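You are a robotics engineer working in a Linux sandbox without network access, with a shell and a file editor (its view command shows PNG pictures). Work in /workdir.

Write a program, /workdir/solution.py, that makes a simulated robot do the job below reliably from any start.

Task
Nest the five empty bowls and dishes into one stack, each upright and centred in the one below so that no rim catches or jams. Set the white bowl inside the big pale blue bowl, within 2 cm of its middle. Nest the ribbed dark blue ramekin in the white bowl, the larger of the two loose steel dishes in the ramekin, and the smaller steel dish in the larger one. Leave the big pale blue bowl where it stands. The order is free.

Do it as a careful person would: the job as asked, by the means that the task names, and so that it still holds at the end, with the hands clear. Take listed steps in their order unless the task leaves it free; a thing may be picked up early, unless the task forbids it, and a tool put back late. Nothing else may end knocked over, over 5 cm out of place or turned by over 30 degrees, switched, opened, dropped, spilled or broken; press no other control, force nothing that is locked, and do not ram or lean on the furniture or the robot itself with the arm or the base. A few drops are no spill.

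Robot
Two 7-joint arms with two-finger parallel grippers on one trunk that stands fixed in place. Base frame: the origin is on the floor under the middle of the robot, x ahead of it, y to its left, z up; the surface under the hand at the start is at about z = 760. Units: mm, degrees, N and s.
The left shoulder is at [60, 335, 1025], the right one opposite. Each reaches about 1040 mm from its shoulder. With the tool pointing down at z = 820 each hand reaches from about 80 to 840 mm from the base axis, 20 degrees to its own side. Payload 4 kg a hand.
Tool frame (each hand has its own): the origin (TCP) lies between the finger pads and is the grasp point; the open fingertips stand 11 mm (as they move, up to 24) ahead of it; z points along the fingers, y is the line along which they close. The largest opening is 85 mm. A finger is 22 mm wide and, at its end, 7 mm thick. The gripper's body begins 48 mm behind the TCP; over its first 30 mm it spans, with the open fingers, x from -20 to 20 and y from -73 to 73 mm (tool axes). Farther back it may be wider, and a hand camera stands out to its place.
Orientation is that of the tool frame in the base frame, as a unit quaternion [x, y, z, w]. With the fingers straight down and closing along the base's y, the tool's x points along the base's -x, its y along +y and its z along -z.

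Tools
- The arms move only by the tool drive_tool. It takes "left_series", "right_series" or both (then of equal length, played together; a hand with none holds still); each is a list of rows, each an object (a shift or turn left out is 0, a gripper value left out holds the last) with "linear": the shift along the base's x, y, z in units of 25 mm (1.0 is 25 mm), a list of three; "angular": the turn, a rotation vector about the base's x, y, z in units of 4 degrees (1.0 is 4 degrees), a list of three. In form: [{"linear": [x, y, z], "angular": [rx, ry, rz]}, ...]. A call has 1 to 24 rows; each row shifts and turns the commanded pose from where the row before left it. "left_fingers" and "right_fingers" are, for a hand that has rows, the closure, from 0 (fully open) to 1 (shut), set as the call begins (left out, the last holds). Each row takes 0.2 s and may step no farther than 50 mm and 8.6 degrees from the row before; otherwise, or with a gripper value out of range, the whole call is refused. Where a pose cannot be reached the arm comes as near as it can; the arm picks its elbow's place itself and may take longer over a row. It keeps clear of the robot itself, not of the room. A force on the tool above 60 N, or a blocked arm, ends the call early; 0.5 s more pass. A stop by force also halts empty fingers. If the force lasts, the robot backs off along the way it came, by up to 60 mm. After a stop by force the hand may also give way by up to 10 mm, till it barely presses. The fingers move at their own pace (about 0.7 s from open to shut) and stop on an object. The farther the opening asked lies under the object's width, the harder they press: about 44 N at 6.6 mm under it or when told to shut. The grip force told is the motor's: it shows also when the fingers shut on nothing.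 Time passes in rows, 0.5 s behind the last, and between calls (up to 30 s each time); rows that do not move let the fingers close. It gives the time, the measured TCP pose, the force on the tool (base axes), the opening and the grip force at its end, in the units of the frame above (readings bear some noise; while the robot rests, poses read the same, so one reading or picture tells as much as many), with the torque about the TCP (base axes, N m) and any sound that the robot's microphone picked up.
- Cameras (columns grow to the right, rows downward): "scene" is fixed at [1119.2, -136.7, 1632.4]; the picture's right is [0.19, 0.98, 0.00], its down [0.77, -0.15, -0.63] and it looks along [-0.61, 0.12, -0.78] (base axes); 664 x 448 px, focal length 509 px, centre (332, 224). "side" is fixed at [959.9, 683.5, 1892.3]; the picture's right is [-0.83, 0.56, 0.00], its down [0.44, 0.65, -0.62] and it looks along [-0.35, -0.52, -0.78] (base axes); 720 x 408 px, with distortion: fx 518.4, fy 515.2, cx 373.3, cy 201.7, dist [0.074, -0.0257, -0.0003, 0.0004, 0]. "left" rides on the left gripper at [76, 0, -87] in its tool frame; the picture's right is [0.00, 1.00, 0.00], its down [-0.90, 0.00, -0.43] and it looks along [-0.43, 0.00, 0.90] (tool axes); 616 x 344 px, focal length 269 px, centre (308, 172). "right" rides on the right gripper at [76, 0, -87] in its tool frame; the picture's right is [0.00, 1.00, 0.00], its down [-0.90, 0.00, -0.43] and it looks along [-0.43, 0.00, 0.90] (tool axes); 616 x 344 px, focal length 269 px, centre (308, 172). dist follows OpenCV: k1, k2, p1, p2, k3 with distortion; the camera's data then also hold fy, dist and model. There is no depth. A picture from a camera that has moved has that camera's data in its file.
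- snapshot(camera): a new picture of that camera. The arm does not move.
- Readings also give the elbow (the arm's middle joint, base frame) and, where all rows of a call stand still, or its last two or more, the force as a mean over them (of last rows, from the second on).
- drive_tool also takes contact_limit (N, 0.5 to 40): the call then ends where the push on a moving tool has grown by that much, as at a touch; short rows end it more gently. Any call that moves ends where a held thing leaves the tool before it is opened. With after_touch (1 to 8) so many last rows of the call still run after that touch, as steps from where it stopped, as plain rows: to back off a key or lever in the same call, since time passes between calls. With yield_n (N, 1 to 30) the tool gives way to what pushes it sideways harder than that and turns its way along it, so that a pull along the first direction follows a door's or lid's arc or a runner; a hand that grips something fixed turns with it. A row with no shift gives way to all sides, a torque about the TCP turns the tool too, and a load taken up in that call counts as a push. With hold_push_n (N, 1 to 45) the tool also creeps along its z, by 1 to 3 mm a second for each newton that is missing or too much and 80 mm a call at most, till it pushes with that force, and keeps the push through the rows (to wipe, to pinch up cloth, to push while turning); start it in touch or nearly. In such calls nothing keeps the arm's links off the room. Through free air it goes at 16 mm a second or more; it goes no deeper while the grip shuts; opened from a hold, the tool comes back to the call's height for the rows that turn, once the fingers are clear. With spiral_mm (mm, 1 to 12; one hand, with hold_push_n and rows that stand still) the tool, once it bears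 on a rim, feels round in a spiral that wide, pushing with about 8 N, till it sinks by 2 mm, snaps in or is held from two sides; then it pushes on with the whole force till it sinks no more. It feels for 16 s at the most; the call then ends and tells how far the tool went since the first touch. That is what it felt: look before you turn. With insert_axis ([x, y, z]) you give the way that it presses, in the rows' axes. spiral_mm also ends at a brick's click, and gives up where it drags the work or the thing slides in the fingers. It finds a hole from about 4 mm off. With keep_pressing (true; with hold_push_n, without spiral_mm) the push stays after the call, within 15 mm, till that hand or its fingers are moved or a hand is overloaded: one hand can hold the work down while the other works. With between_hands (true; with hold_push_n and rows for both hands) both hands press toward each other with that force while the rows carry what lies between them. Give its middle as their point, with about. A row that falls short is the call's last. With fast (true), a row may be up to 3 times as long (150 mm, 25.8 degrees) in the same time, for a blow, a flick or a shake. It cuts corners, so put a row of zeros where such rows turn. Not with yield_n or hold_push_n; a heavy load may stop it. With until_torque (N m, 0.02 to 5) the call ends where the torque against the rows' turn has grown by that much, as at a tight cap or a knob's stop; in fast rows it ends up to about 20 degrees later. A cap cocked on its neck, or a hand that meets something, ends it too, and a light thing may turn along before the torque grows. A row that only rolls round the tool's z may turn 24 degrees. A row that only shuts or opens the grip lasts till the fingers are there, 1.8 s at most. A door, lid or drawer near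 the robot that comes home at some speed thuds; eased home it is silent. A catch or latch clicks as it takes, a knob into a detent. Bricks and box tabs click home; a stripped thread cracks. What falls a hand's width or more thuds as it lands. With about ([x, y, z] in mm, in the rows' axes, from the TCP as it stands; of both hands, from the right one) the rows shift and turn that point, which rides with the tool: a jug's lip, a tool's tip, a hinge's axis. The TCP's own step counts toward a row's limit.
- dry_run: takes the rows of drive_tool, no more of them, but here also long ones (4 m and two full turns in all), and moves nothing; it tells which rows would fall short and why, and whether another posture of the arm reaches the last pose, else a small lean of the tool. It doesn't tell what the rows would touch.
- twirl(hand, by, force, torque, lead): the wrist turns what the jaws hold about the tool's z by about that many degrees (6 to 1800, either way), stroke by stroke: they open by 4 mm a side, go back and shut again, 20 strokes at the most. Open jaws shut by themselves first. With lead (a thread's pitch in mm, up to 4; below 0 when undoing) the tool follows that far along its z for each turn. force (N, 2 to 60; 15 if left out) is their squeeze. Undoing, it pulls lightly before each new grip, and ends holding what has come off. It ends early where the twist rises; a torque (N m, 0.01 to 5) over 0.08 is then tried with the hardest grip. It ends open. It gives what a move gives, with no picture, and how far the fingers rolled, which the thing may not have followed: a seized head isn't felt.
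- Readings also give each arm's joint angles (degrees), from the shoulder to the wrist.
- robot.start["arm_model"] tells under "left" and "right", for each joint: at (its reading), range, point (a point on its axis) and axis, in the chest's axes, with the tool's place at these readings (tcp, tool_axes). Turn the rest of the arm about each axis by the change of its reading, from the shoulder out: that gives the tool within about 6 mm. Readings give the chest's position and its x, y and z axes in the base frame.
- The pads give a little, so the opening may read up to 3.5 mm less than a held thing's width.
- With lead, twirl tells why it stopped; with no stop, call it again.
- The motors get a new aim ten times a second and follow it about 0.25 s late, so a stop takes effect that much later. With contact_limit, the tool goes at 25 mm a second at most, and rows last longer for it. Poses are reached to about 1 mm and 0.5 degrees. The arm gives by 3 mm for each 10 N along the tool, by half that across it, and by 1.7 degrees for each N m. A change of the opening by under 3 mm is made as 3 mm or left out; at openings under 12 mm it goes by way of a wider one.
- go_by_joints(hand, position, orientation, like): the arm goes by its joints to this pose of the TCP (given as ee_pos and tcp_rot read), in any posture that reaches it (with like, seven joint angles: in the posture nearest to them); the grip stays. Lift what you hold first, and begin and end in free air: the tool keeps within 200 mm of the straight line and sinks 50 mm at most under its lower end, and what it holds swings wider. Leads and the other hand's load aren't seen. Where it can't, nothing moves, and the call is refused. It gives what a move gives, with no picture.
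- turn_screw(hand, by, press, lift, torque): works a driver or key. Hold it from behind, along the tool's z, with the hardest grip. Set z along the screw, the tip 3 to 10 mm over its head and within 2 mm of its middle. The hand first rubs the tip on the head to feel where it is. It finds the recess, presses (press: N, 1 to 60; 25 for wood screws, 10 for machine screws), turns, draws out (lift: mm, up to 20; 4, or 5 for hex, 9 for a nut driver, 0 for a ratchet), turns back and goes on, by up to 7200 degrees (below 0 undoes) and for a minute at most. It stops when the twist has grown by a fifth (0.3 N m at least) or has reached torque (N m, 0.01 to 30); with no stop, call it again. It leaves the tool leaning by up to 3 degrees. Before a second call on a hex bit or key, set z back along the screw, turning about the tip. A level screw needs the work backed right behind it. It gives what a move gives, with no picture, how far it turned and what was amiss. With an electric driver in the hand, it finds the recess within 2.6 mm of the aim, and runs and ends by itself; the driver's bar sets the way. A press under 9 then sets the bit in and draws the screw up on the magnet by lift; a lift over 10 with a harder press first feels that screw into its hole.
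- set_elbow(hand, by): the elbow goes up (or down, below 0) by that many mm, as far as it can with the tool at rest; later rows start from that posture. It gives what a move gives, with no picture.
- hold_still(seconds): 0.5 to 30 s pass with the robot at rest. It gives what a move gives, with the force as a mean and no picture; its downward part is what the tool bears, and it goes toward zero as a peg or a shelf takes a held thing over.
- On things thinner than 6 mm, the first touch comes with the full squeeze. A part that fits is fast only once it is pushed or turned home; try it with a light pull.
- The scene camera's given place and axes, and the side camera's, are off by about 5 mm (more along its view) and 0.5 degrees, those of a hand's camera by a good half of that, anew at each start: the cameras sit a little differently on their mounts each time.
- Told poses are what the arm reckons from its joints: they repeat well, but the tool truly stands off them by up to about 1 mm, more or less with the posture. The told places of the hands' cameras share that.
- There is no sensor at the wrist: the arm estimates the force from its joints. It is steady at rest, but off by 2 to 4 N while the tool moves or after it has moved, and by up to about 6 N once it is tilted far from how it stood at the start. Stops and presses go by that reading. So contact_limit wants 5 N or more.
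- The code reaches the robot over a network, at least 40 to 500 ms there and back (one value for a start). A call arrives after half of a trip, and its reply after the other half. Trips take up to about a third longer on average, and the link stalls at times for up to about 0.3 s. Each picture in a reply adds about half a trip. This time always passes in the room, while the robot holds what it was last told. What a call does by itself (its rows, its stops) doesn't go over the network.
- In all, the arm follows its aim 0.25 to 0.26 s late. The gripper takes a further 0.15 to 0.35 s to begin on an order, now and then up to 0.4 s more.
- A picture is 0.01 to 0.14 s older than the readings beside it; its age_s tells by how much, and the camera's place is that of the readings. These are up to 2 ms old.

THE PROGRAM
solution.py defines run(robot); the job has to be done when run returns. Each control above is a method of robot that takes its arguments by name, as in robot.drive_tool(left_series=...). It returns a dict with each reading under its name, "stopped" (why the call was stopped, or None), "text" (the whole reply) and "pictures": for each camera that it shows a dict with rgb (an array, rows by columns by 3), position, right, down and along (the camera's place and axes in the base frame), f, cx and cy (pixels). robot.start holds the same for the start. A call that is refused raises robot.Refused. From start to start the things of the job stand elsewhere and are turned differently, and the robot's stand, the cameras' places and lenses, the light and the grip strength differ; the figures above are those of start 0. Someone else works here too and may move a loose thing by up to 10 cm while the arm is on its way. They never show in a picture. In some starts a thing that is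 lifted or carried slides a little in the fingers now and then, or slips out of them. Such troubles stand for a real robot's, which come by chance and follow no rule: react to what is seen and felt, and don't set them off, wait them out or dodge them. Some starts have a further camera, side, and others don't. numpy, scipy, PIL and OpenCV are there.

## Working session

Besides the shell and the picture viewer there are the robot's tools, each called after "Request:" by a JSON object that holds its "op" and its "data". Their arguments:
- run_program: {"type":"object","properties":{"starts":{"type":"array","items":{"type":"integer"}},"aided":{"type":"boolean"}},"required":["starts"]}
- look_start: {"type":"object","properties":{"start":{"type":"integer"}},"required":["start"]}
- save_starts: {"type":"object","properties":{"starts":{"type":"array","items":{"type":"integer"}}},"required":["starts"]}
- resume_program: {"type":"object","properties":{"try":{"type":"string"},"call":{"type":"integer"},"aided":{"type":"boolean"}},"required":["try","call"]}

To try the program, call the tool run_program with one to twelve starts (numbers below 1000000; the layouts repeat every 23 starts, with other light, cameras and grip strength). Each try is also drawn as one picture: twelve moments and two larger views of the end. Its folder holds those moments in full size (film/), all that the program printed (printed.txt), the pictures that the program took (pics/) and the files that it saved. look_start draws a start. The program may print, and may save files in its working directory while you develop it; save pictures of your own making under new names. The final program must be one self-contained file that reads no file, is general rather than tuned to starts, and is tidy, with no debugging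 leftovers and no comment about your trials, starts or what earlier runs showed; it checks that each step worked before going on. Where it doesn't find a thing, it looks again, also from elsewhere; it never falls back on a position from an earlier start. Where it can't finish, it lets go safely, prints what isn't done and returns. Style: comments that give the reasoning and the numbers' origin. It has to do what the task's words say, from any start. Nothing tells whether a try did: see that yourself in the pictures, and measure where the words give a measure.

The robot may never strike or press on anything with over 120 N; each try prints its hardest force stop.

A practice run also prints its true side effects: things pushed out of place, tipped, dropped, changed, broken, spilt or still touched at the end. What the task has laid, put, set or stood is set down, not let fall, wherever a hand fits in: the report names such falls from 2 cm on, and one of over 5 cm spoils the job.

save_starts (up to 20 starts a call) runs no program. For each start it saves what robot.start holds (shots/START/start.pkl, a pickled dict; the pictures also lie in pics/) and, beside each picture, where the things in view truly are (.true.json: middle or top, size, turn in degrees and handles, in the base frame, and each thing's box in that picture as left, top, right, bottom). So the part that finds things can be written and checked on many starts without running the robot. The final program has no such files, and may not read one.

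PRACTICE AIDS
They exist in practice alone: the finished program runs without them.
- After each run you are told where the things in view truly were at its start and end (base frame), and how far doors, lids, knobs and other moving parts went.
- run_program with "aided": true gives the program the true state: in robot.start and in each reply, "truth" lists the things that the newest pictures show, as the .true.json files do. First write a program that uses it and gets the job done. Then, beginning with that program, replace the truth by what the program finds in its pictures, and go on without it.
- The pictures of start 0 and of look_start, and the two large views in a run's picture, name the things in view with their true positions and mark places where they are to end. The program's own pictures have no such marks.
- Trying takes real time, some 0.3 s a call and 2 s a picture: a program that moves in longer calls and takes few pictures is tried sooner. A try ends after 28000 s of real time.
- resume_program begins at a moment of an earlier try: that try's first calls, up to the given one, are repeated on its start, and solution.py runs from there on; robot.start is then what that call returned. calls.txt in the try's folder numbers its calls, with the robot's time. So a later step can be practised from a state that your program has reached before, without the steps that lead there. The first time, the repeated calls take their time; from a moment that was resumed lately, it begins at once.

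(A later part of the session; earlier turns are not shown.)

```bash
                       rotation=Rotation.from_matrix(rim.frame.T) * tool.rotation)


def grips(vessel, into_stack):
    """The ways to hold a vessel. The fingers close along the rim's y; a pitch about
    that line leaves the pads flat on the wall and lengthens the reach."""
    if vessel.wall:
        radius, flare, depth = vessel.wall
        for side in (1, -1):
            for pitch in (0, 10, 20, 30):
                # Leaning with the wall's flare keeps the vessel level.
                rotation = DOWN * turn("x", side * flare) * turn("y", pitch)
                offset = np.array([0, side * radius, 0]) + rotation.apply([0, 0, depth - tip_ahead(5)])
                yield Grip("pinch", offset, rotation, 26, 0, 15, cost=pitch)
        return
    # Only the last 6.5 mm of a finger are bare pad, and the link behind it would push
    # the dish off, so the tips go in 5 mm. Opened 6 mm further, their springs hold it.
    yield Grip("within", (tip_ahead(vessel.spread) - 5.0) * UP, DOWN,
               vessel.spread - 14, vessel.spread + 6, vessel.spread - 8)
    if not into_stack:
        # Across the outside, to fetch a far dish; the tips stay 5 mm over the table.
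        width = 2 * vessel.radius
        for pitch in (10, 20, 30, 40):
            rotation = DOWN * turn("y", pitch)
            lowest = tip_ahead(width) * np.cos(np.radians(pitch)) + 11 * np.sin(np.radians(pitch))
            offset = rotation.apply([0, 0, (vessel.height - 5 - lowest) / np.cos(np.radians(pitch))])
            yield Grip("across", offset, rotation, min(width + 18, 85), width - 5, width + 12, cost=40 + pitch)


def clearance(tool, width, rims):
    """The least gap between the hand, as balls, and the walls below these rims."""
    y, tip = width / 2, tip_ahead(width)
    half = np.array([(0, y + 3, tip - 5, 7), (0, y + 7, tip - 14, 8), (0, y + 8, tip - 28, 9),
                     (0, y + 28, tip - 52, 12), (0, 60, -70, 18), (76, 25, -87, 25)])
    balls = np.vstack([half, half * [1, -1, 1, 1]])
    places = tool.place_of(balls[:, :3])
    return min([(np.hypot(apart(places, rim.centre) - rim.radius, np.maximum(places[:, 2] - rim.centre[2], 0))
                 - balls[:, 3]).min() for rim in rims], default=np.inf)


def best_spin(arm, grip, rim, lift, obstacles=(), roll=180.0):
    """The vessels are round, so the hand may come from any side. Gives the cost of the
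    best side (inf if none is in reach, also at this lift) and the rim spun to it."""
    best = (np.inf, rim)
    for spin in range(0, 360, 15):
        spun = rim.spun(spin)
        tool = grip.tool(spun)
        stretch = max(arm.stretch(tool), arm.stretch(tool.raised(lift)))
        if stretch > arm.REACH:
            continue
        rolled = arm.roll_and_lean(tool)[0]
        if not 50 <= rolled <= 310:  # the elbow's swing moves the joint's stop by some 20 degrees
            continue
        cost = (0.3 * max(stretch - 660, 0) + 0.03 * abs(rolled - roll)
                + 3 * max(15 - clearance(tool, grip.ready, obstacles), 0)
                + 20 * tool.rotation.apply([0, 0, -1])[0])  # other people's things stand at the back
        best = min(best, (cost, spun), key=lambda option: option[0])
    return best


# -------------------------------------------------------------------- the job

FOUND = 0.45  # support of a rim that is really there
CARRY = 36.0  # a carried foot clears dishes and flat clutter (21 mm) by 15 mm, and has no far fall
OVER = 13.0  # gap kept over the rims of taller vessels


class Job:
    def __init__(self, robot):
        self.robot = robot
        readings = dict(robot.start)
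        self.arms = [Arm(robot, side, readings) for side in ("left", "right")]
        self.rims = {}  # where each vessel was last seen
        self.nested = [BIG]  # the stack so far, as checked
        self.table = []  # places where vessels have stood, so surely table
        self.load = None  # (arm, vessel, grip, where it was picked up) while something is held

    # ---- finding things

    def fixed_views(self):
        return [View(self.robot.snapshot(camera=name)["pictures"][name])
                for name in self.robot.start["pictures"] if name not in ("left", "right")]

    def ranked_places(self, vessel, views, taken):
        return [place for place in likely_places(vessel, views)
                if all(apart(place, rim.centre) > rim.radius + 0.5 * vessel.radius for rim in taken)]

    def survey(self):
        """Rough places of all five; the ramekin's blue and the big bowl's size are the
        surest signs, so these two choose first."""
        views = {name: View(picture) for name, picture in self.robot.start["pictures"].items()}
        for arm in self.arms:
            views[arm.side].hide_fingers(arm.pose, arm.read("width"))
        for vessel in (BIG, RAMEKIN, WHITE, SMALL, LARGE):
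            places = self.ranked_places(vessel, views.values(), self.rims.values())
            self.rims[vessel] = standing(vessel, places[0] if places else (600, 0))

    def use(self, arm):
        for other in self.arms:
            if other is not arm:
                other.park()
        return arm

    def nearest_arm(self, place):
        return self.use(min(self.arms, key=lambda arm: apart(arm.shoulder, place)))

    def spot_on_table(self, arm, vessel, place, count):
        """Look for the vessel round a place; it may have been moved by 10 cm. Gives the
        rim and centred close pictures of it, or None."""
        rim = standing(vessel, place)
        rim = find(rim, arm.look(rim.centre, 1, distance=290), vessel.alone, (135, 135, 0, 0, 0))
        if rim.support < 0.7 * FOUND:
            return None
        views = arm.look(rim.centre, count)
        if arm.mount is None:
            # A hand's camera is up to 3 mm off its told place. That error turns with the
            # hand while the vessel stays, so pictures from three sides tell it.
            rim = find(rim, views, vessel.alone, (8, 8, 0, 0, 0))
            rim, mount = refine(rim, views, vessel.alone, (5, 5, 0, 0, 0), (2, 2, 2, 0.3, 0.3, 0.3))
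            if rim.support > FOUND:
                arm.mount = mount
                for view in views:
                    view.mount = mount
        rim = find(rim, views, vessel.alone, (8, 8, 0, 0, 0))
        return (rim, views) if rim.support > FOUND else None

    def search(self, vessel):
        """It isn't where it was: look over the table, first with the fixed cameras,
        then also with the hands' from above, and try the likely places."""
        for arm in self.arms:
            arm.park()
        views, tried = self.fixed_views(), []
        for sweep in (False, True):
            if sweep:
                for y in (420, 140, -140, -420):
                    views += self.nearest_arm((0, y)).look(np.array([640.0, y, TABLE]), 2, distance=400)
            taken = [self.rims[BIG]] if vessel is not BIG else []
            for place in self.ranked_places(vessel, views, taken)[:3]:
                if all(apart(place, earlier) > 40 for earlier in tried):
                    tried.append(place)
                    found = self.spot_on_table(self.nearest_arm(place), vessel, place, 3)
                    if found:
                        self.rims[vessel] = found[0]
                        return
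        raise Setback(f"the {vessel.name} wasn't found standing upright")

    def note(self, vessel, rim):
        """Keep a vessel's new place; the stack goes with the big bowl."""
        if vessel is BIG:
            for inner in self.nested[1:]:
                shift = rim.centre - self.rims[BIG].centre
                self.rims[inner] = replace(self.rims[inner], centre=self.rims[inner].centre + shift)
        self.rims[vessel] = rim
        if abs(rim.centre[2] - TABLE - vessel.height) < 2:
            self.table.append(rim.centre[:2])

    def locate(self, arm, vessel, count=2):
        """Measure a vessel that stands on the table; gives the close pictures."""
        count = 3 if arm.mount is None else count
        found = self.spot_on_table(self.use(arm), vessel, self.rims[vessel].centre, count)
        if not found:
            self.search(vessel)
            raise Setback(f"the {vessel.name} wasn't where it had been")
        self.note(vessel, found[0])
        return found[1]

    def in_stack(self, vessel, views):
        """The rim of the vessel on top of the stack: first near its seat, then askew."""
        seat = nested_in(vessel, self.rims[self.nested[-1]])
        rim = find(seat, views, vessel.nested, (8, 8, 4, 8, 8))
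        if rim.support < FOUND + 0.15:
            seat.centre[2] += 12
            rim = max(rim, find(seat, views, vessel.nested, (45, 45, 24, 35, 35)), key=lambda r: r.support)
        return rim if rim.support > FOUND else None

    def inspect(self, arm):
        """Measure the stack with this arm's camera; gives the pictures."""
        views = self.locate(arm, BIG, 3)
        for vessel in self.nested[1:][-2:]:
            rim = find(self.rims[vessel], views, vessel.nested, (5, 5, 3, 5, 5))
            if vessel is self.nested[-1] and rim.support > FOUND:
                self.rims[vessel] = rim
        return views

    def fault(self, vessel):
        """What is wrong with the way a vessel sits in the one below, or None."""
        rim, seat = self.rims[vessel], nested_in(vessel, self.rims[STACK[STACK.index(vessel) - 1]])
        off, high = apart(rim.centre, seat.centre), rim.centre[2] - seat.centre[2]
        if off > vessel.off_centre or rim.tilt > 6 or abs(high) > 4:
            return f"the {vessel.name} sits {off:.0f} mm off centre, {high:.0f} mm high, {rim.tilt:.0f} degrees askew"
        return None

    # ---- planning

    def obstacles(self, vessel):
        """Rims that the hand has to keep off; what is inside the ramekin lies lower."""
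        return [rim for other, rim in self.rims.items() if other is not vessel]

    def lift_for(self, vessel, rim):
        """How far a vessel has to rise from this place to travel."""
        near = [other.centre[2] + OVER for other in self.obstacles(vessel)
                if apart(other.centre, rim.centre) < other.radius + vessel.radius + 25]
        return max(near + [TABLE + CARRY]) + vessel.height - rim.centre[2]

    def plan(self, arm, vessel, source, goal, into_stack):
        """The cheapest grip for this move, as (cost, grip, source rim spun for it)."""
        options = [(np.inf, None, source)]
        for grip in grips(vessel, into_stack):
            taking, spun = best_spin(arm, grip, source, self.lift_for(vessel, source), self.obstacles(vessel))
            if taking < np.inf:
                setting, _ = best_spin(arm, grip, goal, self.lift_for(vessel, goal))
                options.append((grip.cost + taking + setting, grip, spun))
        return min(options, key=lambda option: option[0])

    def seat(self, vessel):
        return nested_in(vessel, self.rims[self.nested[-1]])

    def direct(self, vessel, source):
        """The cost of taking a vessel from there into the stack, and the arm for it."""
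        return min(((self.plan(arm, vessel, source, self.seat(vessel), True)[0], arm) for arm in self.arms),
                   key=lambda option: option[0])

    def halfway_spot(self, arm, vessel):
        """A bare spot that this arm can bring the vessel to, and from which it can go
        into the stack. The table is convex, so it runs between places where vessels stood."""
        corners = np.array(self.table + [rim.centre[:2] for rim in self.rims.values()], np.float32)
        hull = cv2.convexHull(corners)
        spots = np.array([(x, y) for x in np.arange(400, 900, 15.0) for y in np.arange(-500, 500, 15.0)
                          if cv2.pointPolygonTest(hull, (x, y), True) > -10])
        gaps = np.min([apart(spots, rim.centre) - rim.radius - vessel.radius for rim in self.rims.values()], axis=0)
        spots, gaps = spots[gaps > 28], gaps[gaps > 28]
        if len(spots):
            costs = (400 * clutter(self.fixed_views(), spots, vessel.radius + 20) + np.maximum(55 - gaps, 0)
                     + 0.05 * apart(spots, self.rims[vessel].centre))
            for spot in spots[np.argsort(costs)]:
                rim = standing(vessel, spot)
                easy = [other for other in self.arms if apart(spot, other.shoulder) < Arm.REACH - 30]
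                if (any(self.plan(other, vessel, rim, self.seat(vessel), True)[0] < np.inf for other in easy)
                        and self.plan(arm, vessel, self.rims[vessel], rim, False)[0] < np.inf):
                    return rim
        raise Setback(f"no arm can take the {vessel.name} to the stack")

    # ---- handling

    def pick_up(self, arm, vessel, grip, source):
        on_table = source.centre[2] < TABLE + vessel.height + 2
        entry = 32.0 if grip.kind == "pinch" else 24.0  # leaves the tips some 15 mm over the rim
        outside = grip.tool(source).drawn_back(entry)
        high = outside.drawn_back(40)
        arm.go(*([high] if arm.stretch(high) < arm.REACH + 6 else []), outside, speed=120, width=grip.ready)
        # A last look, since it may have been moved while the hand came.
        seen = find(source, [arm.view()], vessel.alone if on_table else vessel.nested, (5, 5, 0, 0, 0))
        if seen.support < 0.8 * FOUND or apart(seen.centre, source.centre) > 4:
            raise Setback(f"the {vessel.name} has been moved")
        tool = grip.tool(source)
        arm.go(tool, speed=20, contact_limit=8)
        arm.settle(tool)
        arm.set_fingers(grip.holding)
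        self.load = (arm, vessel, grip, source)
        arm.go(tool.raised(self.lift_for(vessel, source)), speed=40)
        view = self.check_hold()
        slid = self.load[2].offset[2] - grip.offset[2]
        if grip.kind == "pinch" and slid > 8:
            raise Setback(f"the {vessel.name} has slid {slid:.0f} mm in the fingers")
        return view

    def check_hold(self):
        """See that the vessel is still held and how it lies in the hand now."""
        arm, vessel, grip, source = self.load
        view = arm.view()
        # Flat pads let it slide along them and turn about the closing line, but little else.
        scope, slack = (((8, 2, 9, 3, 12), (4, 1.5, 5, 1.5, 5)) if grip.kind == "pinch" else
                        ((4, 2, 3, 4, 8), (2, 1.5, 1.5, 2, 3)))
        rim = find(grip.rim(arm.pose, vessel), [view], vessel.held, scope, slack)
        if rim.support < FOUND or (grip.kind == "pinch" and arm.read("width") < 2):
            raise Setback(f"the {vessel.name} isn't seen in the fingers")
        self.load = (arm, vessel, grip.as_seen(arm.pose, rim), source)
        view.hide(np.vstack([rim.points(24, grow=3), rim.points(24, np.array([[0, 0, -vessel.height, 0, 0]]), -5)]))
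        return view

    def carry_over(self, goal):
        """Carry the load low, rising only near taller vessels, till it hangs level over
        the goal. Gives the goal's rim, spun as the hand will set it."""
        arm, vessel, grip, _ = self.load
        cost, goal = best_spin(arm, grip, goal, self.lift_for(vessel, goal), roll=arm.roll)
        if cost == np.inf:
            raise Setback(f"the place for the {vessel.name} is out of reach")
        start = grip.rim(arm.pose, vessel)
        spins = [np.degrees(np.arctan2(rim.frame[1, 0], rim.frame[0, 0])) for rim in (start, goal)]
        rolled = arm.roll_and_lean(grip.tool(goal))[0] - arm.roll
        spin = rolled + (spins[1] - spins[0] - rolled + 180) % 360 - 180  # the way the wrist can go
        shares = np.linspace(0, 1, int(apart(start.centre, goal.centre) / 10 + abs(spin) / 30) + 2)
        way = [Rim(start.centre + share * (goal.centre - start.centre), vessel.radius).spun(spins[0] + share * spin)
               for share in shares]
        heights = np.array([rim.centre[2] + self.lift_for(vessel, rim) for rim in way])
        for rim in way:  # ramps of two up for one along, in place of steps
            rim.centre[2] = max(heights - 2 * apart([other.centre for other in way], rim.centre))
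        arm.go(*[grip.tool(rim) for rim in way], speed=90)
        return goal

    def set_down(self, goal):
        """Lower the load till it is borne, let go and draw the hand back."""
        arm, vessel, grip, _ = self.load
        tool = grip.tool(goal)
        above = Pose(np.r_[tool.position[:2], arm.pose.position[2]], tool.rotation)
        arm.go(above)
        arm.go(tool.raised(3.5), speed=15, contact_limit=8)
        arm.settle(tool.raised(3.5))
        # At rest the force is steady to 0.5 N, and the arm takes 3 N for a millimetre.
        free = arm.step_down(1.0)
        for _ in range(6):
            force = arm.step_down(1.0)
            if force > free + 2.0:
                break
            free = min(free, force)
        self.let_go()
        self.rims[vessel] = goal

    def let_go(self):
        arm, _, grip, _ = self.load
        arm.set_fingers(grip.loose)
        self.load = None
        arm.go(arm.pose.drawn_back(30), speed=40)
        arm.rise(arm.pose.position[2] + 35)

    def follow_stack(self, view):
        """With the load overhead, see by the big bowl's rim that the stack hasn't been moved."""
        rim = find(self.rims[BIG], [view], BIG.alone, (5, 5, 0, 0, 0))
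        if rim.support < FOUND or apart(rim.centre, self.rims[BIG].centre) > 3:
            rim = find(self.rims[BIG], [view], BIG.alone, (120, 120, 0, 0, 0))
            if rim.support < FOUND:
                raise Setback("the big bowl isn't seen under the hand")
            self.note(BIG, rim)
            return True
        return False

    def move(self, arm, vessel, goal=None):
        """Take a vessel to a spot on the table, or else into the stack."""
        _, grip, source = self.plan(arm, vessel, self.rims[vessel], goal or self.seat(vessel), goal is None)
        if grip is None:
            raise Setback(f"the {vessel.name} is out of the {arm.side} arm's reach")
        self.pick_up(arm, vessel, grip, source)
        for _ in range(3):
            spun = self.carry_over(goal or self.seat(vessel))
            view = self.check_hold()
            if goal or not self.follow_stack(view):
                return self.set_down(spun)
        raise Setback("the stack keeps being moved")

    def recover(self):
        """After a setback: put back what is still held, and bring the hands up."""
        if self.load:
            arm, vessel, grip, source = self.load
            below = grip.rim(arm.pose, vessel)
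            try:
                arm.rise(arm.pose.position[2] + max(self.lift_for(vessel, below), 0))
                self.check_hold()
                self.set_down(self.carry_over(replace(source, frame=np.eye(3))))
            except Setback:
                # It is gone, or it bears on something: it is to be looked for under the hand.
                self.rims[vessel] = standing(vessel, grip.rim(arm.pose, vessel).centre)
                self.let_go()
        for arm in self.arms:
            if arm.pose.position[2] < 890:
                arm.rise(900)

    def nest(self, vessel):
        """One go at getting a vessel into the stack. Gives True once it is seen to sit well."""
        if apart(self.rims[vessel].centre, self.rims[BIG].centre) > BIG.radius + vessel.radius:
            cost, arm = self.direct(vessel, self.rims[vessel])
            if cost == np.inf:
                arm = self.nearest_arm(self.rims[vessel].centre)
                if arm.mount is None:
                    self.inspect(arm)
                self.locate(arm, vessel)
                if self.direct(vessel, self.rims[vessel])[0] == np.inf:
                    self.move(arm, vessel, self.halfway_spot(arm, vessel))
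                return False
            self.inspect(arm)
            self.locate(arm, vessel)
        else:
            # It came down in or by the stack, or sits badly: take it up and set it anew.
            arm = self.nearest_arm(self.rims[BIG].centre)
            rim = self.in_stack(vessel, self.inspect(arm))
            if rim:
                self.rims[vessel] = rim
            else:
                self.locate(arm, vessel)
        self.move(arm, vessel)
        rim = self.in_stack(vessel, self.inspect(arm))
        if not rim:
            raise Setback(f"the {vessel.name} isn't seen in the stack")
        self.rims[vessel] = rim
        if self.fault(vessel):
            raise Setback(self.fault(vessel))
        return True

    def work(self):
        self.survey()
        for vessel in STACK[1:]:
            for _ in range(8):
                try:
                    if self.nest(vessel):
                        self.nested.append(vessel)
                        print(f"The {vessel.name} sits in the {self.nested[-2].name}.")
                        break
                except Setback as setback:
                    print(f"Setback with the {vessel.name}: {setback}.")
                    self.recover()
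            else:
                return


def run(robot):
    job = Job(robot)
    try:
        job.work()
        for arm in job.arms:
            arm.park()
    except Setback as setback:
        print(f"Stopped: {setback}.")
    left = [vessel.name for vessel in STACK if vessel not in job.nested]
    print("Not nested: " + ", ".join(left) + "." if left else "All five are nested.")
E
cat > dev.py <<'E'


# ======================= DEV WRAPPER =======================
import pickle, traceback, sys, time as _time
_LOG=open('log.txt','w'); _P=[]; _S={'truth':{}, 't':0, 'n':0}
_NAMES={77.0:'wash bowl',51.5:'rice bowl',42.3:'ramekin',33.6:'weighing dish',27.5:'small weighing dish'}
_H={'wash bowl':56,'rice bowl':46,'ramekin':46,'weighing dish':21,'small weighing dish':17}
def log(*a):
    _LOG.write('%5.1f #%d '%(_S['t'],_S['n'])+' '.join(str(x) for x in a)+'\n'); _LOG.flush()
def print(*a): log('>>>',*a)
def _truth(o):
    for t in o.get('truth') or []:
        if t['name'] in _H and 'centre' in t:
            old=_S['truth'].get(t['name'])
            _S['truth'][t['name']]=t
            if old and np.linalg.norm(np.array(old['centre'])-t['centre'])>3.5: log('   truth',t['name'],'->',t['centre'],'tilt',t['tilt'])
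class _Rb:
    def __init__(s,r): s.r=r; s.start=r.start; s.Refused=r.Refused; s.st=dict(r.start); _truth(r.start)
    def drive_tool(s,**k):
        o=s.r.drive_tool(**k); _S['n']+=1; _S['t']=o['t']; s.st.update(o)
        if o['stopped']: log('STOP',o['stopped'])
        h='left' if 'left_series' in k else 'right'
        if np.linalg.norm(o[h+'_contact_force'])>7: log('force',h,o[h+'_contact_force'],o[h+'_ee_pos'])
        return o
    def snapshot(s,camera):
        o=s.r.snapshot(camera=camera); _S['n']+=1; _truth(o)
        p=dict(o['pictures'][camera]); p['cam']=camera; p['truth']=o.get('truth'); p['st']={k:v for k,v in s.st.items() if k not in('pictures','truth','text','arm_model')}
        f=sys._getframe(1); names=[]
        while f and len(names)<5: names.append(f.f_code.co_name); f=f.f_back
        p['tag']='%d %s'%(len(_P),[n for n in names if n not in('view','look','<listcomp>')][0]); p['n']=_S['n']; p['file']='pics/%03d_%s.png'%(_S['n'],camera); p.pop('rgb')
        _P.append(p); return o
_find=find
def find(rim,views,look,scope,slack=None):
    t=_time.time(); r=_find(rim,views,look,scope,slack); n=_NAMES[rim.radius]; T=_S['truth'].get(n)
    e=''
    if T: e='err %s ttilt %s'%((r.centre-r.axis*_H[n]/2-T['centre']).round(1),T['tilt'])
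    log('  find',sys._getframe(1).f_code.co_name,n,'pic',len(_P)-1,'x%d'%len(views),'scope',scope[0],'sup %.2f'%r.support,'c',r.centre.round(1),'tilt %.1f'%r.tilt,e)
    _P and _P[-1].setdefault('finds',[]).append(dict(n=n,nv=len(views),centre=r.centre,frame=r.frame,radius=r.radius,sup=r.support,mount=views[0].mount,c0=rim.centre,f0=rim.frame,look=look.__name__,scope=scope,slack=slack,who=sys._getframe(1).f_code.co_name))
    return r
def _wrap(cls,name,show):
    f=getattr(cls,name)
    def g(s,*a,**k):
        r=f(s,*a,**k); log(name,show(s,r,*a,**k)); return r
    setattr(cls,name,g)
_wrap(Arm,'step_down',lambda s,r,*a:'z %.1f F %s w %s'%(s.pose.position[2],s.read('contact_force'),s.read('width')))
_wrap(Arm,'settle',lambda s,r,g:(s.pose.position-g.position).round(1))
_wrap(Arm,'set_fingers',lambda s,r,w:'%s -> %s g %s F %s z %.1f roll %d stretch %d'%(w,s.read('width'),s.read('grip_force'),s.read('contact_force'),s.pose.position[2],s.roll,s.stretch(s.pose)))
_wrap(Job,'check_hold',lambda s,r:'%s %s %s'%(s.load[2].kind,s.load[2].offset.round(1),(DOWN.inv()*s.load[2].rotation).as_rotvec(degrees=True).round(1)))
_run=run
def run(robot):
    try: _run(_Rb(robot))
    except Exception: log(traceback.format_exc()); raise
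    finally:
        pickle.dump(_P,open('meta.pkl','wb'))
        log('END',{n:(t['centre'],t['tilt']) for n,t in _S['truth'].items()})
E
cat main.py dev.py > solution.py; python3 -c "
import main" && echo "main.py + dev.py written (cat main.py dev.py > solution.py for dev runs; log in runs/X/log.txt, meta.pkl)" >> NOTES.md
```

```text
(no output)
```

Request:
{"op": "run_program", "data": {"starts": [0], "aided": true}}

```text
start 0: the program ran to its end; ended at 253 s after 142 calls; force stops 0; side effects: none; picture: runs/009_start0/film.png
truly, at the start (base frame, mm): rice bowl middle [545.0, 153.0, 783.0], turned -11.0 degrees; wash bowl top [573.0, -69.0, 767.0], turned 153.0 degrees; ramekin middle [593.0, -398.0, 783.0], turned -64.0 degrees; weighing dish middle [684.0, 335.0, 771.0], turned -124.0 degrees; small weighing dish middle [682.0, -241.0, 768.0], turned -134.0 degrees; wash bowl middle [573.0, -69.0, 788.0], turned 153.0 degrees; tester slider middle [794.0, -387.0, 777.0], slid to 0.0 (shut 0.0, open 20.0)
truly, at the end (base frame, mm): rice bowl middle [573.0, -69.0, 790.0], turned -8.0 degrees; wash bowl top [573.0, -69.0, 767.0], turned 153.0 degrees; ramekin middle [572.0, -69.0, 815.0], turned -12.0 degrees; weighing dish middle [572.0, -68.0, 811.0], turned -167.0 degrees; small weighing dish middle [682.0, -241.0, 768.0], turned -134.0 degrees
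truly, parts that move: tester slider slides from 0 (shut) to 20 (open) mm: 0 at the start, 0 to 0 on the way, 0 at the end; tare key slides from 0 (shut) to 1 (open) mm: -0 at the start, -0 to -0 on the way, -0 at the end; mode key slides from 0 (shut) to 1 (open) mm: -0 at the start, -0 to -0 on the way, -0 at the end; power key slides from 0 (shut) to 1 (open) mm: -0 at the start, -0 to -0 on the way, -0 at the end; left work table drawer slides from 0 (shut) to 661 (open) mm: 0 at the start, 0 to 0 on the way, 0 at the end; right work table drawer slides from 0 (shut) to 661 (open) mm: 0 at the start, 0 to 0 on the way, 0 at the end; case hook turns from 0 (shut) to 70 (open) degrees: 0 at the start, 0 to 0 on the way, 0 at the end; tester needle turns from -44 (shut) to 46 (open) degrees: -44 at the start, -44 to -44 on the way, -44 at the end
```

```bash
cd /workdir; for d in $(ls -d runs/* | tail -1); do echo $d; cut -c1-170 $d/log.txt | sed 's/  */ /g; s/weighing //'; done
```

```text
runs/009_start0
 12.2 #3 find spot_on_table wash bowl pic 0 x1 scope 135 sup 0.41 c [572.9 -61.9 816. ] tilt 0.0 err [-0.1 7.1 0. ] ttilt 0
 24.0 #9 find spot_on_table wash bowl pic 3 x3 scope 8 sup 0.25 c [572.3 -67.6 816. ] tilt 0.0 err [-0.7 1.4 -0. ] ttilt 0
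 24.0 #9 find spot_on_table wash bowl pic 3 x3 scope 8 sup 0.84 c [573.1 -68.7 816. ] tilt 0.0 err [0.1 0.3 0. ] ttilt 0
 27.2 #11 find spot_on_table rice bowl pic 4 x1 scope 135 sup 0.69 c [545.5 153.3 806. ] tilt 0.0 err [0.5 0.3 0. ] ttilt 0
 34.5 #15 find spot_on_table rice bowl pic 6 x2 scope 8 sup 0.86 c [545.5 153.3 806. ] tilt 0.0 err [0.5 0.3 0. ] ttilt 0
 37.6 #17 find pick_up rice bowl pic 7 x1 scope 5 sup 0.62 c [544.3 154. 806. ] tilt 0.0 err [-0.7 1. -0. ] ttilt 0
 44.4 #21 settle [ 0.1 -0.2 -0. ]
 46.4 #22 set_fingers 0 -> 6.1 g 42.9 F [-0.8, 1.2, -0.7] z 814.5 roll 205 stretch 636
 48.5 #24 truth rice bowl -> [544.0, 153.0, 819.0] tilt 0
 48.5 #24 find check_hold rice bowl pic 8 x1 scope 8 sup 0.87 c [544.6 153.8 840.3] tilt 1.1 err [ 0.3 0.4 -1.7] ttilt 0
 48.5 #24 check_hold pinch [ 0.7 -52.3 9.8] [-17.2 0.8 0.1]
 52.5 #26 truth rice bowl -> [574.0, -69.0, 850.0] tilt 1
 52.5 #26 find check_hold rice bowl pic 9 x1 scope 8 sup 0.78 c [574.4 -68.5 872. ] tilt 0.7 err [ 0.3 0.7 -1. ] ttilt 1
 52.5 #26 check_hold pinch [ 1.2 -52.7 12.8] [-17.6 0.4 0.1]
 52.5 #26 find follow_stack wash bowl pic 9 x1 scope 5 sup 0.80 c [572.9 -68.3 816. ] tilt 0.0 err [-0.1 0.7 -0. ] ttilt 0
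 62.5 #31 settle [0.6 0.4 0.1]
 63.8 #32 step_down z 828.6 F [-1.4, 0.3, -1.0] w 6.1
 65.0 #33 step_down z 827.2 F [-0.9, -0.1, 0.9] w 6.1
 66.2 #34 step_down z 826.8 F [-0.9, 0.2, 0.9] w 6.1
 67.5 #35 step_down z 825.3 F [0.5, 0.8, -0.2] w 6.1
 68.7 #36 step_down z 825.2 F [0.6, 1.1, 0.4] w 6.1
 69.9 #37 step_down z 825.1 F [0.1, 0.9, 3.4] w 6.1
 71.6 #38 set_fingers 15 -> 14.8 g 0.1 F [1.0, 0.8, 0.3] z 823.7 roll 223 stretch 485
 76.7 #42 truth rice bowl -> [574.0, -69.0, 790.0] tilt 0
 76.7 #42 find spot_on_table wash bowl pic 10 x1 scope 135 sup 0.71 c [572.7 -68.1 816. ] tilt 0.0 err [-0.3 0.9 0. ] ttilt 0
 89.0 #48 find spot_on_table wash bowl pic 13 x3 scope 8 sup 0.83 c [573. -68.7 816. ] tilt 0.0 err [-0. 0.3 0. ] ttilt 0
 89.0 #48 find in_stack rice bowl pic 13 x3 scope 8 sup 0.96 c [574.1 -68.3 813.3] tilt 0.2 err [0. 0.6 0.3] ttilt 0
 89.0 #48 >>> The white bowl sits in the big pale blue bowl.
 91.9 #50 find spot_on_table wash bowl pic 14 x1 scope 135 sup 0.72 c [573.9 -68.5 816. ] tilt 0.0 err [0.9 0.5 0. ] ttilt 0
103.8 #56 find spot_on_table wash bowl pic 17 x3 scope 8 sup 0.81 c [572.9 -68.7 816. ] tilt 0.0 err [-0.1 0.3 0. ] ttilt 0
103.8 #56 find inspect rice bowl pic 17 x3 scope 5 sup 0.91 c [574. -68.3 813.1] tilt 0.3 err [-0. 0.6 0.1] ttilt 0
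107.4 #58 find spot_on_table ramekin pic 18 x1 scope 135 sup 0.60 c [ 592.7 -397.7 806. ] tilt 0.0 err [-0.3 0.3 -0. ] ttilt 0
114.5 #62 find spot_on_table ramekin pic 20 x2 scope 8 sup 0.79 c [ 593.4 -398.1 806. ] tilt 0.0 err [ 0.4 -0.1 -0. ] ttilt 0
118.3 #64 find pick_up ramekin pic 21 x1 scope 5 sup 0.76 c [ 593.4 -398. 806. ] tilt 0.0 err [ 0.4 -0. -0. ] ttilt 0
121.4 #65 settle [ 0.3 -0.1 -0. ]
123.5 #66 set_fingers 0 -> 6.8 g 43.8 F [-0.4, 0.9, 0.3] z 813.0 roll 182 stretch 542
125.6 #68 truth ramekin -> [593.0, -398.0, 819.0] tilt 0
125.6 #68 find check_hold ramekin pic 22 x1 scope 8 sup 0.87 c [ 594.2 -397.7 840.9] tilt 0.5 err [ 1.4 0.4 -1.1] ttilt 0
125.6 #68 check_hold pinch [ 0.6 -41.8 7.9] [-4. -0.3 -0. ]
130.9 #70 truth ramekin -> [573.0, -70.0, 851.0] tilt 1
130.9 #70 find check_hold ramekin pic 23 x1 scope 8 sup 0.77 c [573.3 -69.6 873.7] tilt 1.4 err [ 0.7 0.8 -0.3] ttilt 1
130.9 #70 check_hold pinch [ -0.1 -42.1 8.3] [-4.2 -1.8 -0.1]
130.9 #70 find follow_stack wash bowl pic 23 x1 scope 5 sup 0.87 c [572.8 -67.8 816. ] tilt 0.0 err [-0.2 1.2 0. ] ttilt 0
136.8 #73 settle [ 0.1 0.2 -0.1]
138.1 #74 step_down z 849.7 F [-0.4, -1.0, -1.3] w 6.1
139.3 #75 step_down z 848.8 F [-0.8, -1.3, -0.7] w 6.1
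140.5 #76 step_down z 847.8 F [-0.3, -0.6, -0.7] w 6.1
141.8 #77 step_down z 846.4 F [-0.7, -0.1, -0.6] w 6.1
143.0 #78 step_down z 846.3 F [0.7, -0.5, -0.6] w 6.1
144.2 #79 step_down z 846.2 F [-0.6, -0.8, 3.0] w 6.1
146.5 #80 set_fingers 15 -> 14.8 g 0.1 F [-0.3, -1.0, 1.0] z 846.3 roll 193 stretch 586
151.4 #84 truth ramekin -> [572.0, -69.0, 816.0] tilt 1
151.4 #84 find spot_on_table wash bowl pic 24 x1 scope 135 sup 0.79 c [573.2 -67.8 816. ] tilt 0.0 err [0.2 1.2 0. ] ttilt 0
164.7 #90 find spot_on_table wash bowl pic 27 x3 scope 8 sup 0.78 c [573. -68.7 816. ] tilt 0.0 err [-0. 0.3 0. ] ttilt 0
164.7 #90 find inspect rice bowl pic 27 x3 scope 5 sup 0.59 c [573.4 -68.9 815.7] tilt 3.9 err [-0.8 -1. 2.7] ttilt 0
164.7 #90 find in_stack ramekin pic 27 x3 scope 8 sup 0.91 c [572.8 -68.8 839.8] tilt 0.9 err [ 0.6 -0.1 0.8] ttilt 1
164.7 #90 >>> The ramekin sits in the white bowl.
173.0 #93 find spot_on_table wash bowl pic 28 x1 scope 135 sup 0.60 c [571.7 -68.3 816. ] tilt 0.0 err [-1.3 0.7 0. ] ttilt 0
184.8 #99 find spot_on_table wash bowl pic 31 x3 scope 8 sup 0.52 c [572.3 -68. 816. ] tilt 0.0 err [-0.7 1. 0. ] ttilt 0
184.8 #99 find spot_on_table wash bowl pic 31 x3 scope 8 sup 0.77 c [572.9 -67.6 816. ] tilt 0.0 err [-0.1 1.4 0. ] ttilt 0
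184.8 #99 find inspect rice bowl pic 31 x3 scope 5 sup 0.50 c [573.1 -67.8 817.3] tilt 7.1 err [-0.4 -1.6 4.5] ttilt 0
184.8 #99 find inspect ramekin pic 31 x3 scope 5 sup 0.94 c [572.8 -67.7 840. ] tilt 1.3 err [0.5 0.9 1. ] ttilt 1
188.8 #101 find spot_on_table dish pic 32 x1 scope 135 sup 0.69 c [683.6 336. 781. ] tilt 0.0 err [-0.4 1. -0.5] ttilt 0
195.9 #105 find spot_on_table dish pic 34 x2 scope 8 sup 0.75 c [683.3 336. 781. ] tilt 0.0 err [-0.7 1. -0.5] ttilt 0
199.4 #107 find pick_up dish pic 35 x1 scope 5 sup 0.71 c [684.9 336.5 781. ] tilt 0.0 err [ 0.9 1.5 -0.5] ttilt 0
202.3 #108 settle [0.1 0.4 0.2]
204.1 #109 set_fingers 50.0 -> 51.1 g 0.0 F [-0.1, -0.1, 0.7] z 798.4 roll 180 stretch 627
206.1 #111 truth dish -> [684.0, 334.0, 808.0] tilt 2
206.1 #111 find check_hold dish pic 36 x1 scope 4 sup 0.87 c [683.8 335.2 817.7] tilt 1.0 err [-0.4 1.2 -0.8] ttilt 2
206.1 #111 check_hold within [ 0.7 0.1 17.1] [0.3 0.9 0. ]
213.2 #114 truth dish -> [571.0, -69.0, 864.0] tilt 1
213.2 #114 find check_hold dish pic 37 x1 scope 4 sup 0.74 c [572.6 -66.9 873.2] tilt 2.7 err [ 1.1 2. -1.2] ttilt 1
213.2 #114 check_hold within [ 1.1 1.8 17.4] [2.3 2. 0. ]
213.2 #114 find follow_stack wash bowl pic 37 x1 scope 5 sup 0.83 c [573.3 -67.8 816. ] tilt 0.0 err [0.3 1.2 0. ] ttilt 0
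221.6 #118 settle [ 0.4 -0.2 -0.2]
222.9 #119 step_down z 840.8 F [0.6, -0.5, 0.0] w 51.1
224.1 #120 step_down z 839.6 F [0.5, -0.6, 0.6] w 51.1
225.3 #121 step_down z 838.7 F [1.1, -0.5, 1.7] w 51.1
226.6 #122 step_down z 838.2 F [0.8, -0.5, 2.7] w 51.1
228.4 #123 set_fingers 36.0 -> 36.5 g 0.6 F [0.2, -0.8, 2.8] z 838.9 roll 173 stretch 650
233.3 #127 truth dish -> [572.0, -68.0, 811.0] tilt 1
233.3 #127 find spot_on_table wash bowl pic 38 x1 scope 135 sup 0.65 c [573.4 -67.5 816. ] tilt 0.0 err [0.4 1.5 0. ] ttilt 0
246.7 #133 find spot_on_table wash bowl pic 41 x3 scope 8 sup 0.78 c [572.9 -67.6 816. ] tilt 0.0 err [-0.1 1.4 0. ] ttilt 0
246.7 #133 find inspect rice bowl pic 41 x3 scope 5 sup 0.51 c [573.2 -67.8 817.5] tilt 7.2 err [-0.6 -1.6 4.6] ttilt 0
246.7 #133 find inspect ramekin pic 41 x3 scope 5 sup 0.93 c [572.2 -67.8 839.6] tilt 1.1 err [0.5 0.9 1.6] ttilt 1
246.7 #133 find in_stack dish pic 41 x3 scope 8 sup 0.82 c [571.7 -66.9 821.9] tilt 0.7 err [-0.2 0.9 0.4] ttilt 1
246.7 #133 >>> The larger steel dish sits in the ramekin.
251.5 #134 >>> Setback with the smaller steel dish: a move of the right arm was refused: row 2 steps farther than a row can; nothing moved.
251.5 #134 >>> Setback with the smaller steel dish: a move of the right arm was refused: row 2 steps farther than a row can; nothing moved.
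251.5 #134 >>> Setback with the smaller steel dish: a move of the right arm was refused: row 2 steps farther than a row can; nothing moved.
251.5 #134 >>> Setback with the smaller steel dish: a move of the right arm was refused: row 2 steps farther than a row can; nothing moved.
251.5 #134 >>> Setback with the smaller steel dish: a move of the right arm was refused: row 2 steps farther than a row can; nothing moved.
251.5 #134 >>> Setback with the smaller steel dish: a move of the right arm was refused: row 2 steps farther than a row can; nothing moved.
251.5 #134 >>> Setback with the smaller steel dish: a move of the right arm was refused: row 2 steps farther than a row can; nothing moved.
251.5 #134 >>> Setback with the smaller steel dish: a move of the right arm was refused: row 2 steps farther than a row can; nothing moved.
251.5 #134 >>> Not nested: smaller steel dish.
251.5 #134 END {'rice bowl': ([573.0, -69.0, 790.0], 0), 'ramekin': ([572.0, -69.0, 815.0], 1), 'dish': ([572.0, -68.0, 811.0], 1), 'small weighing dish': ([682.
```

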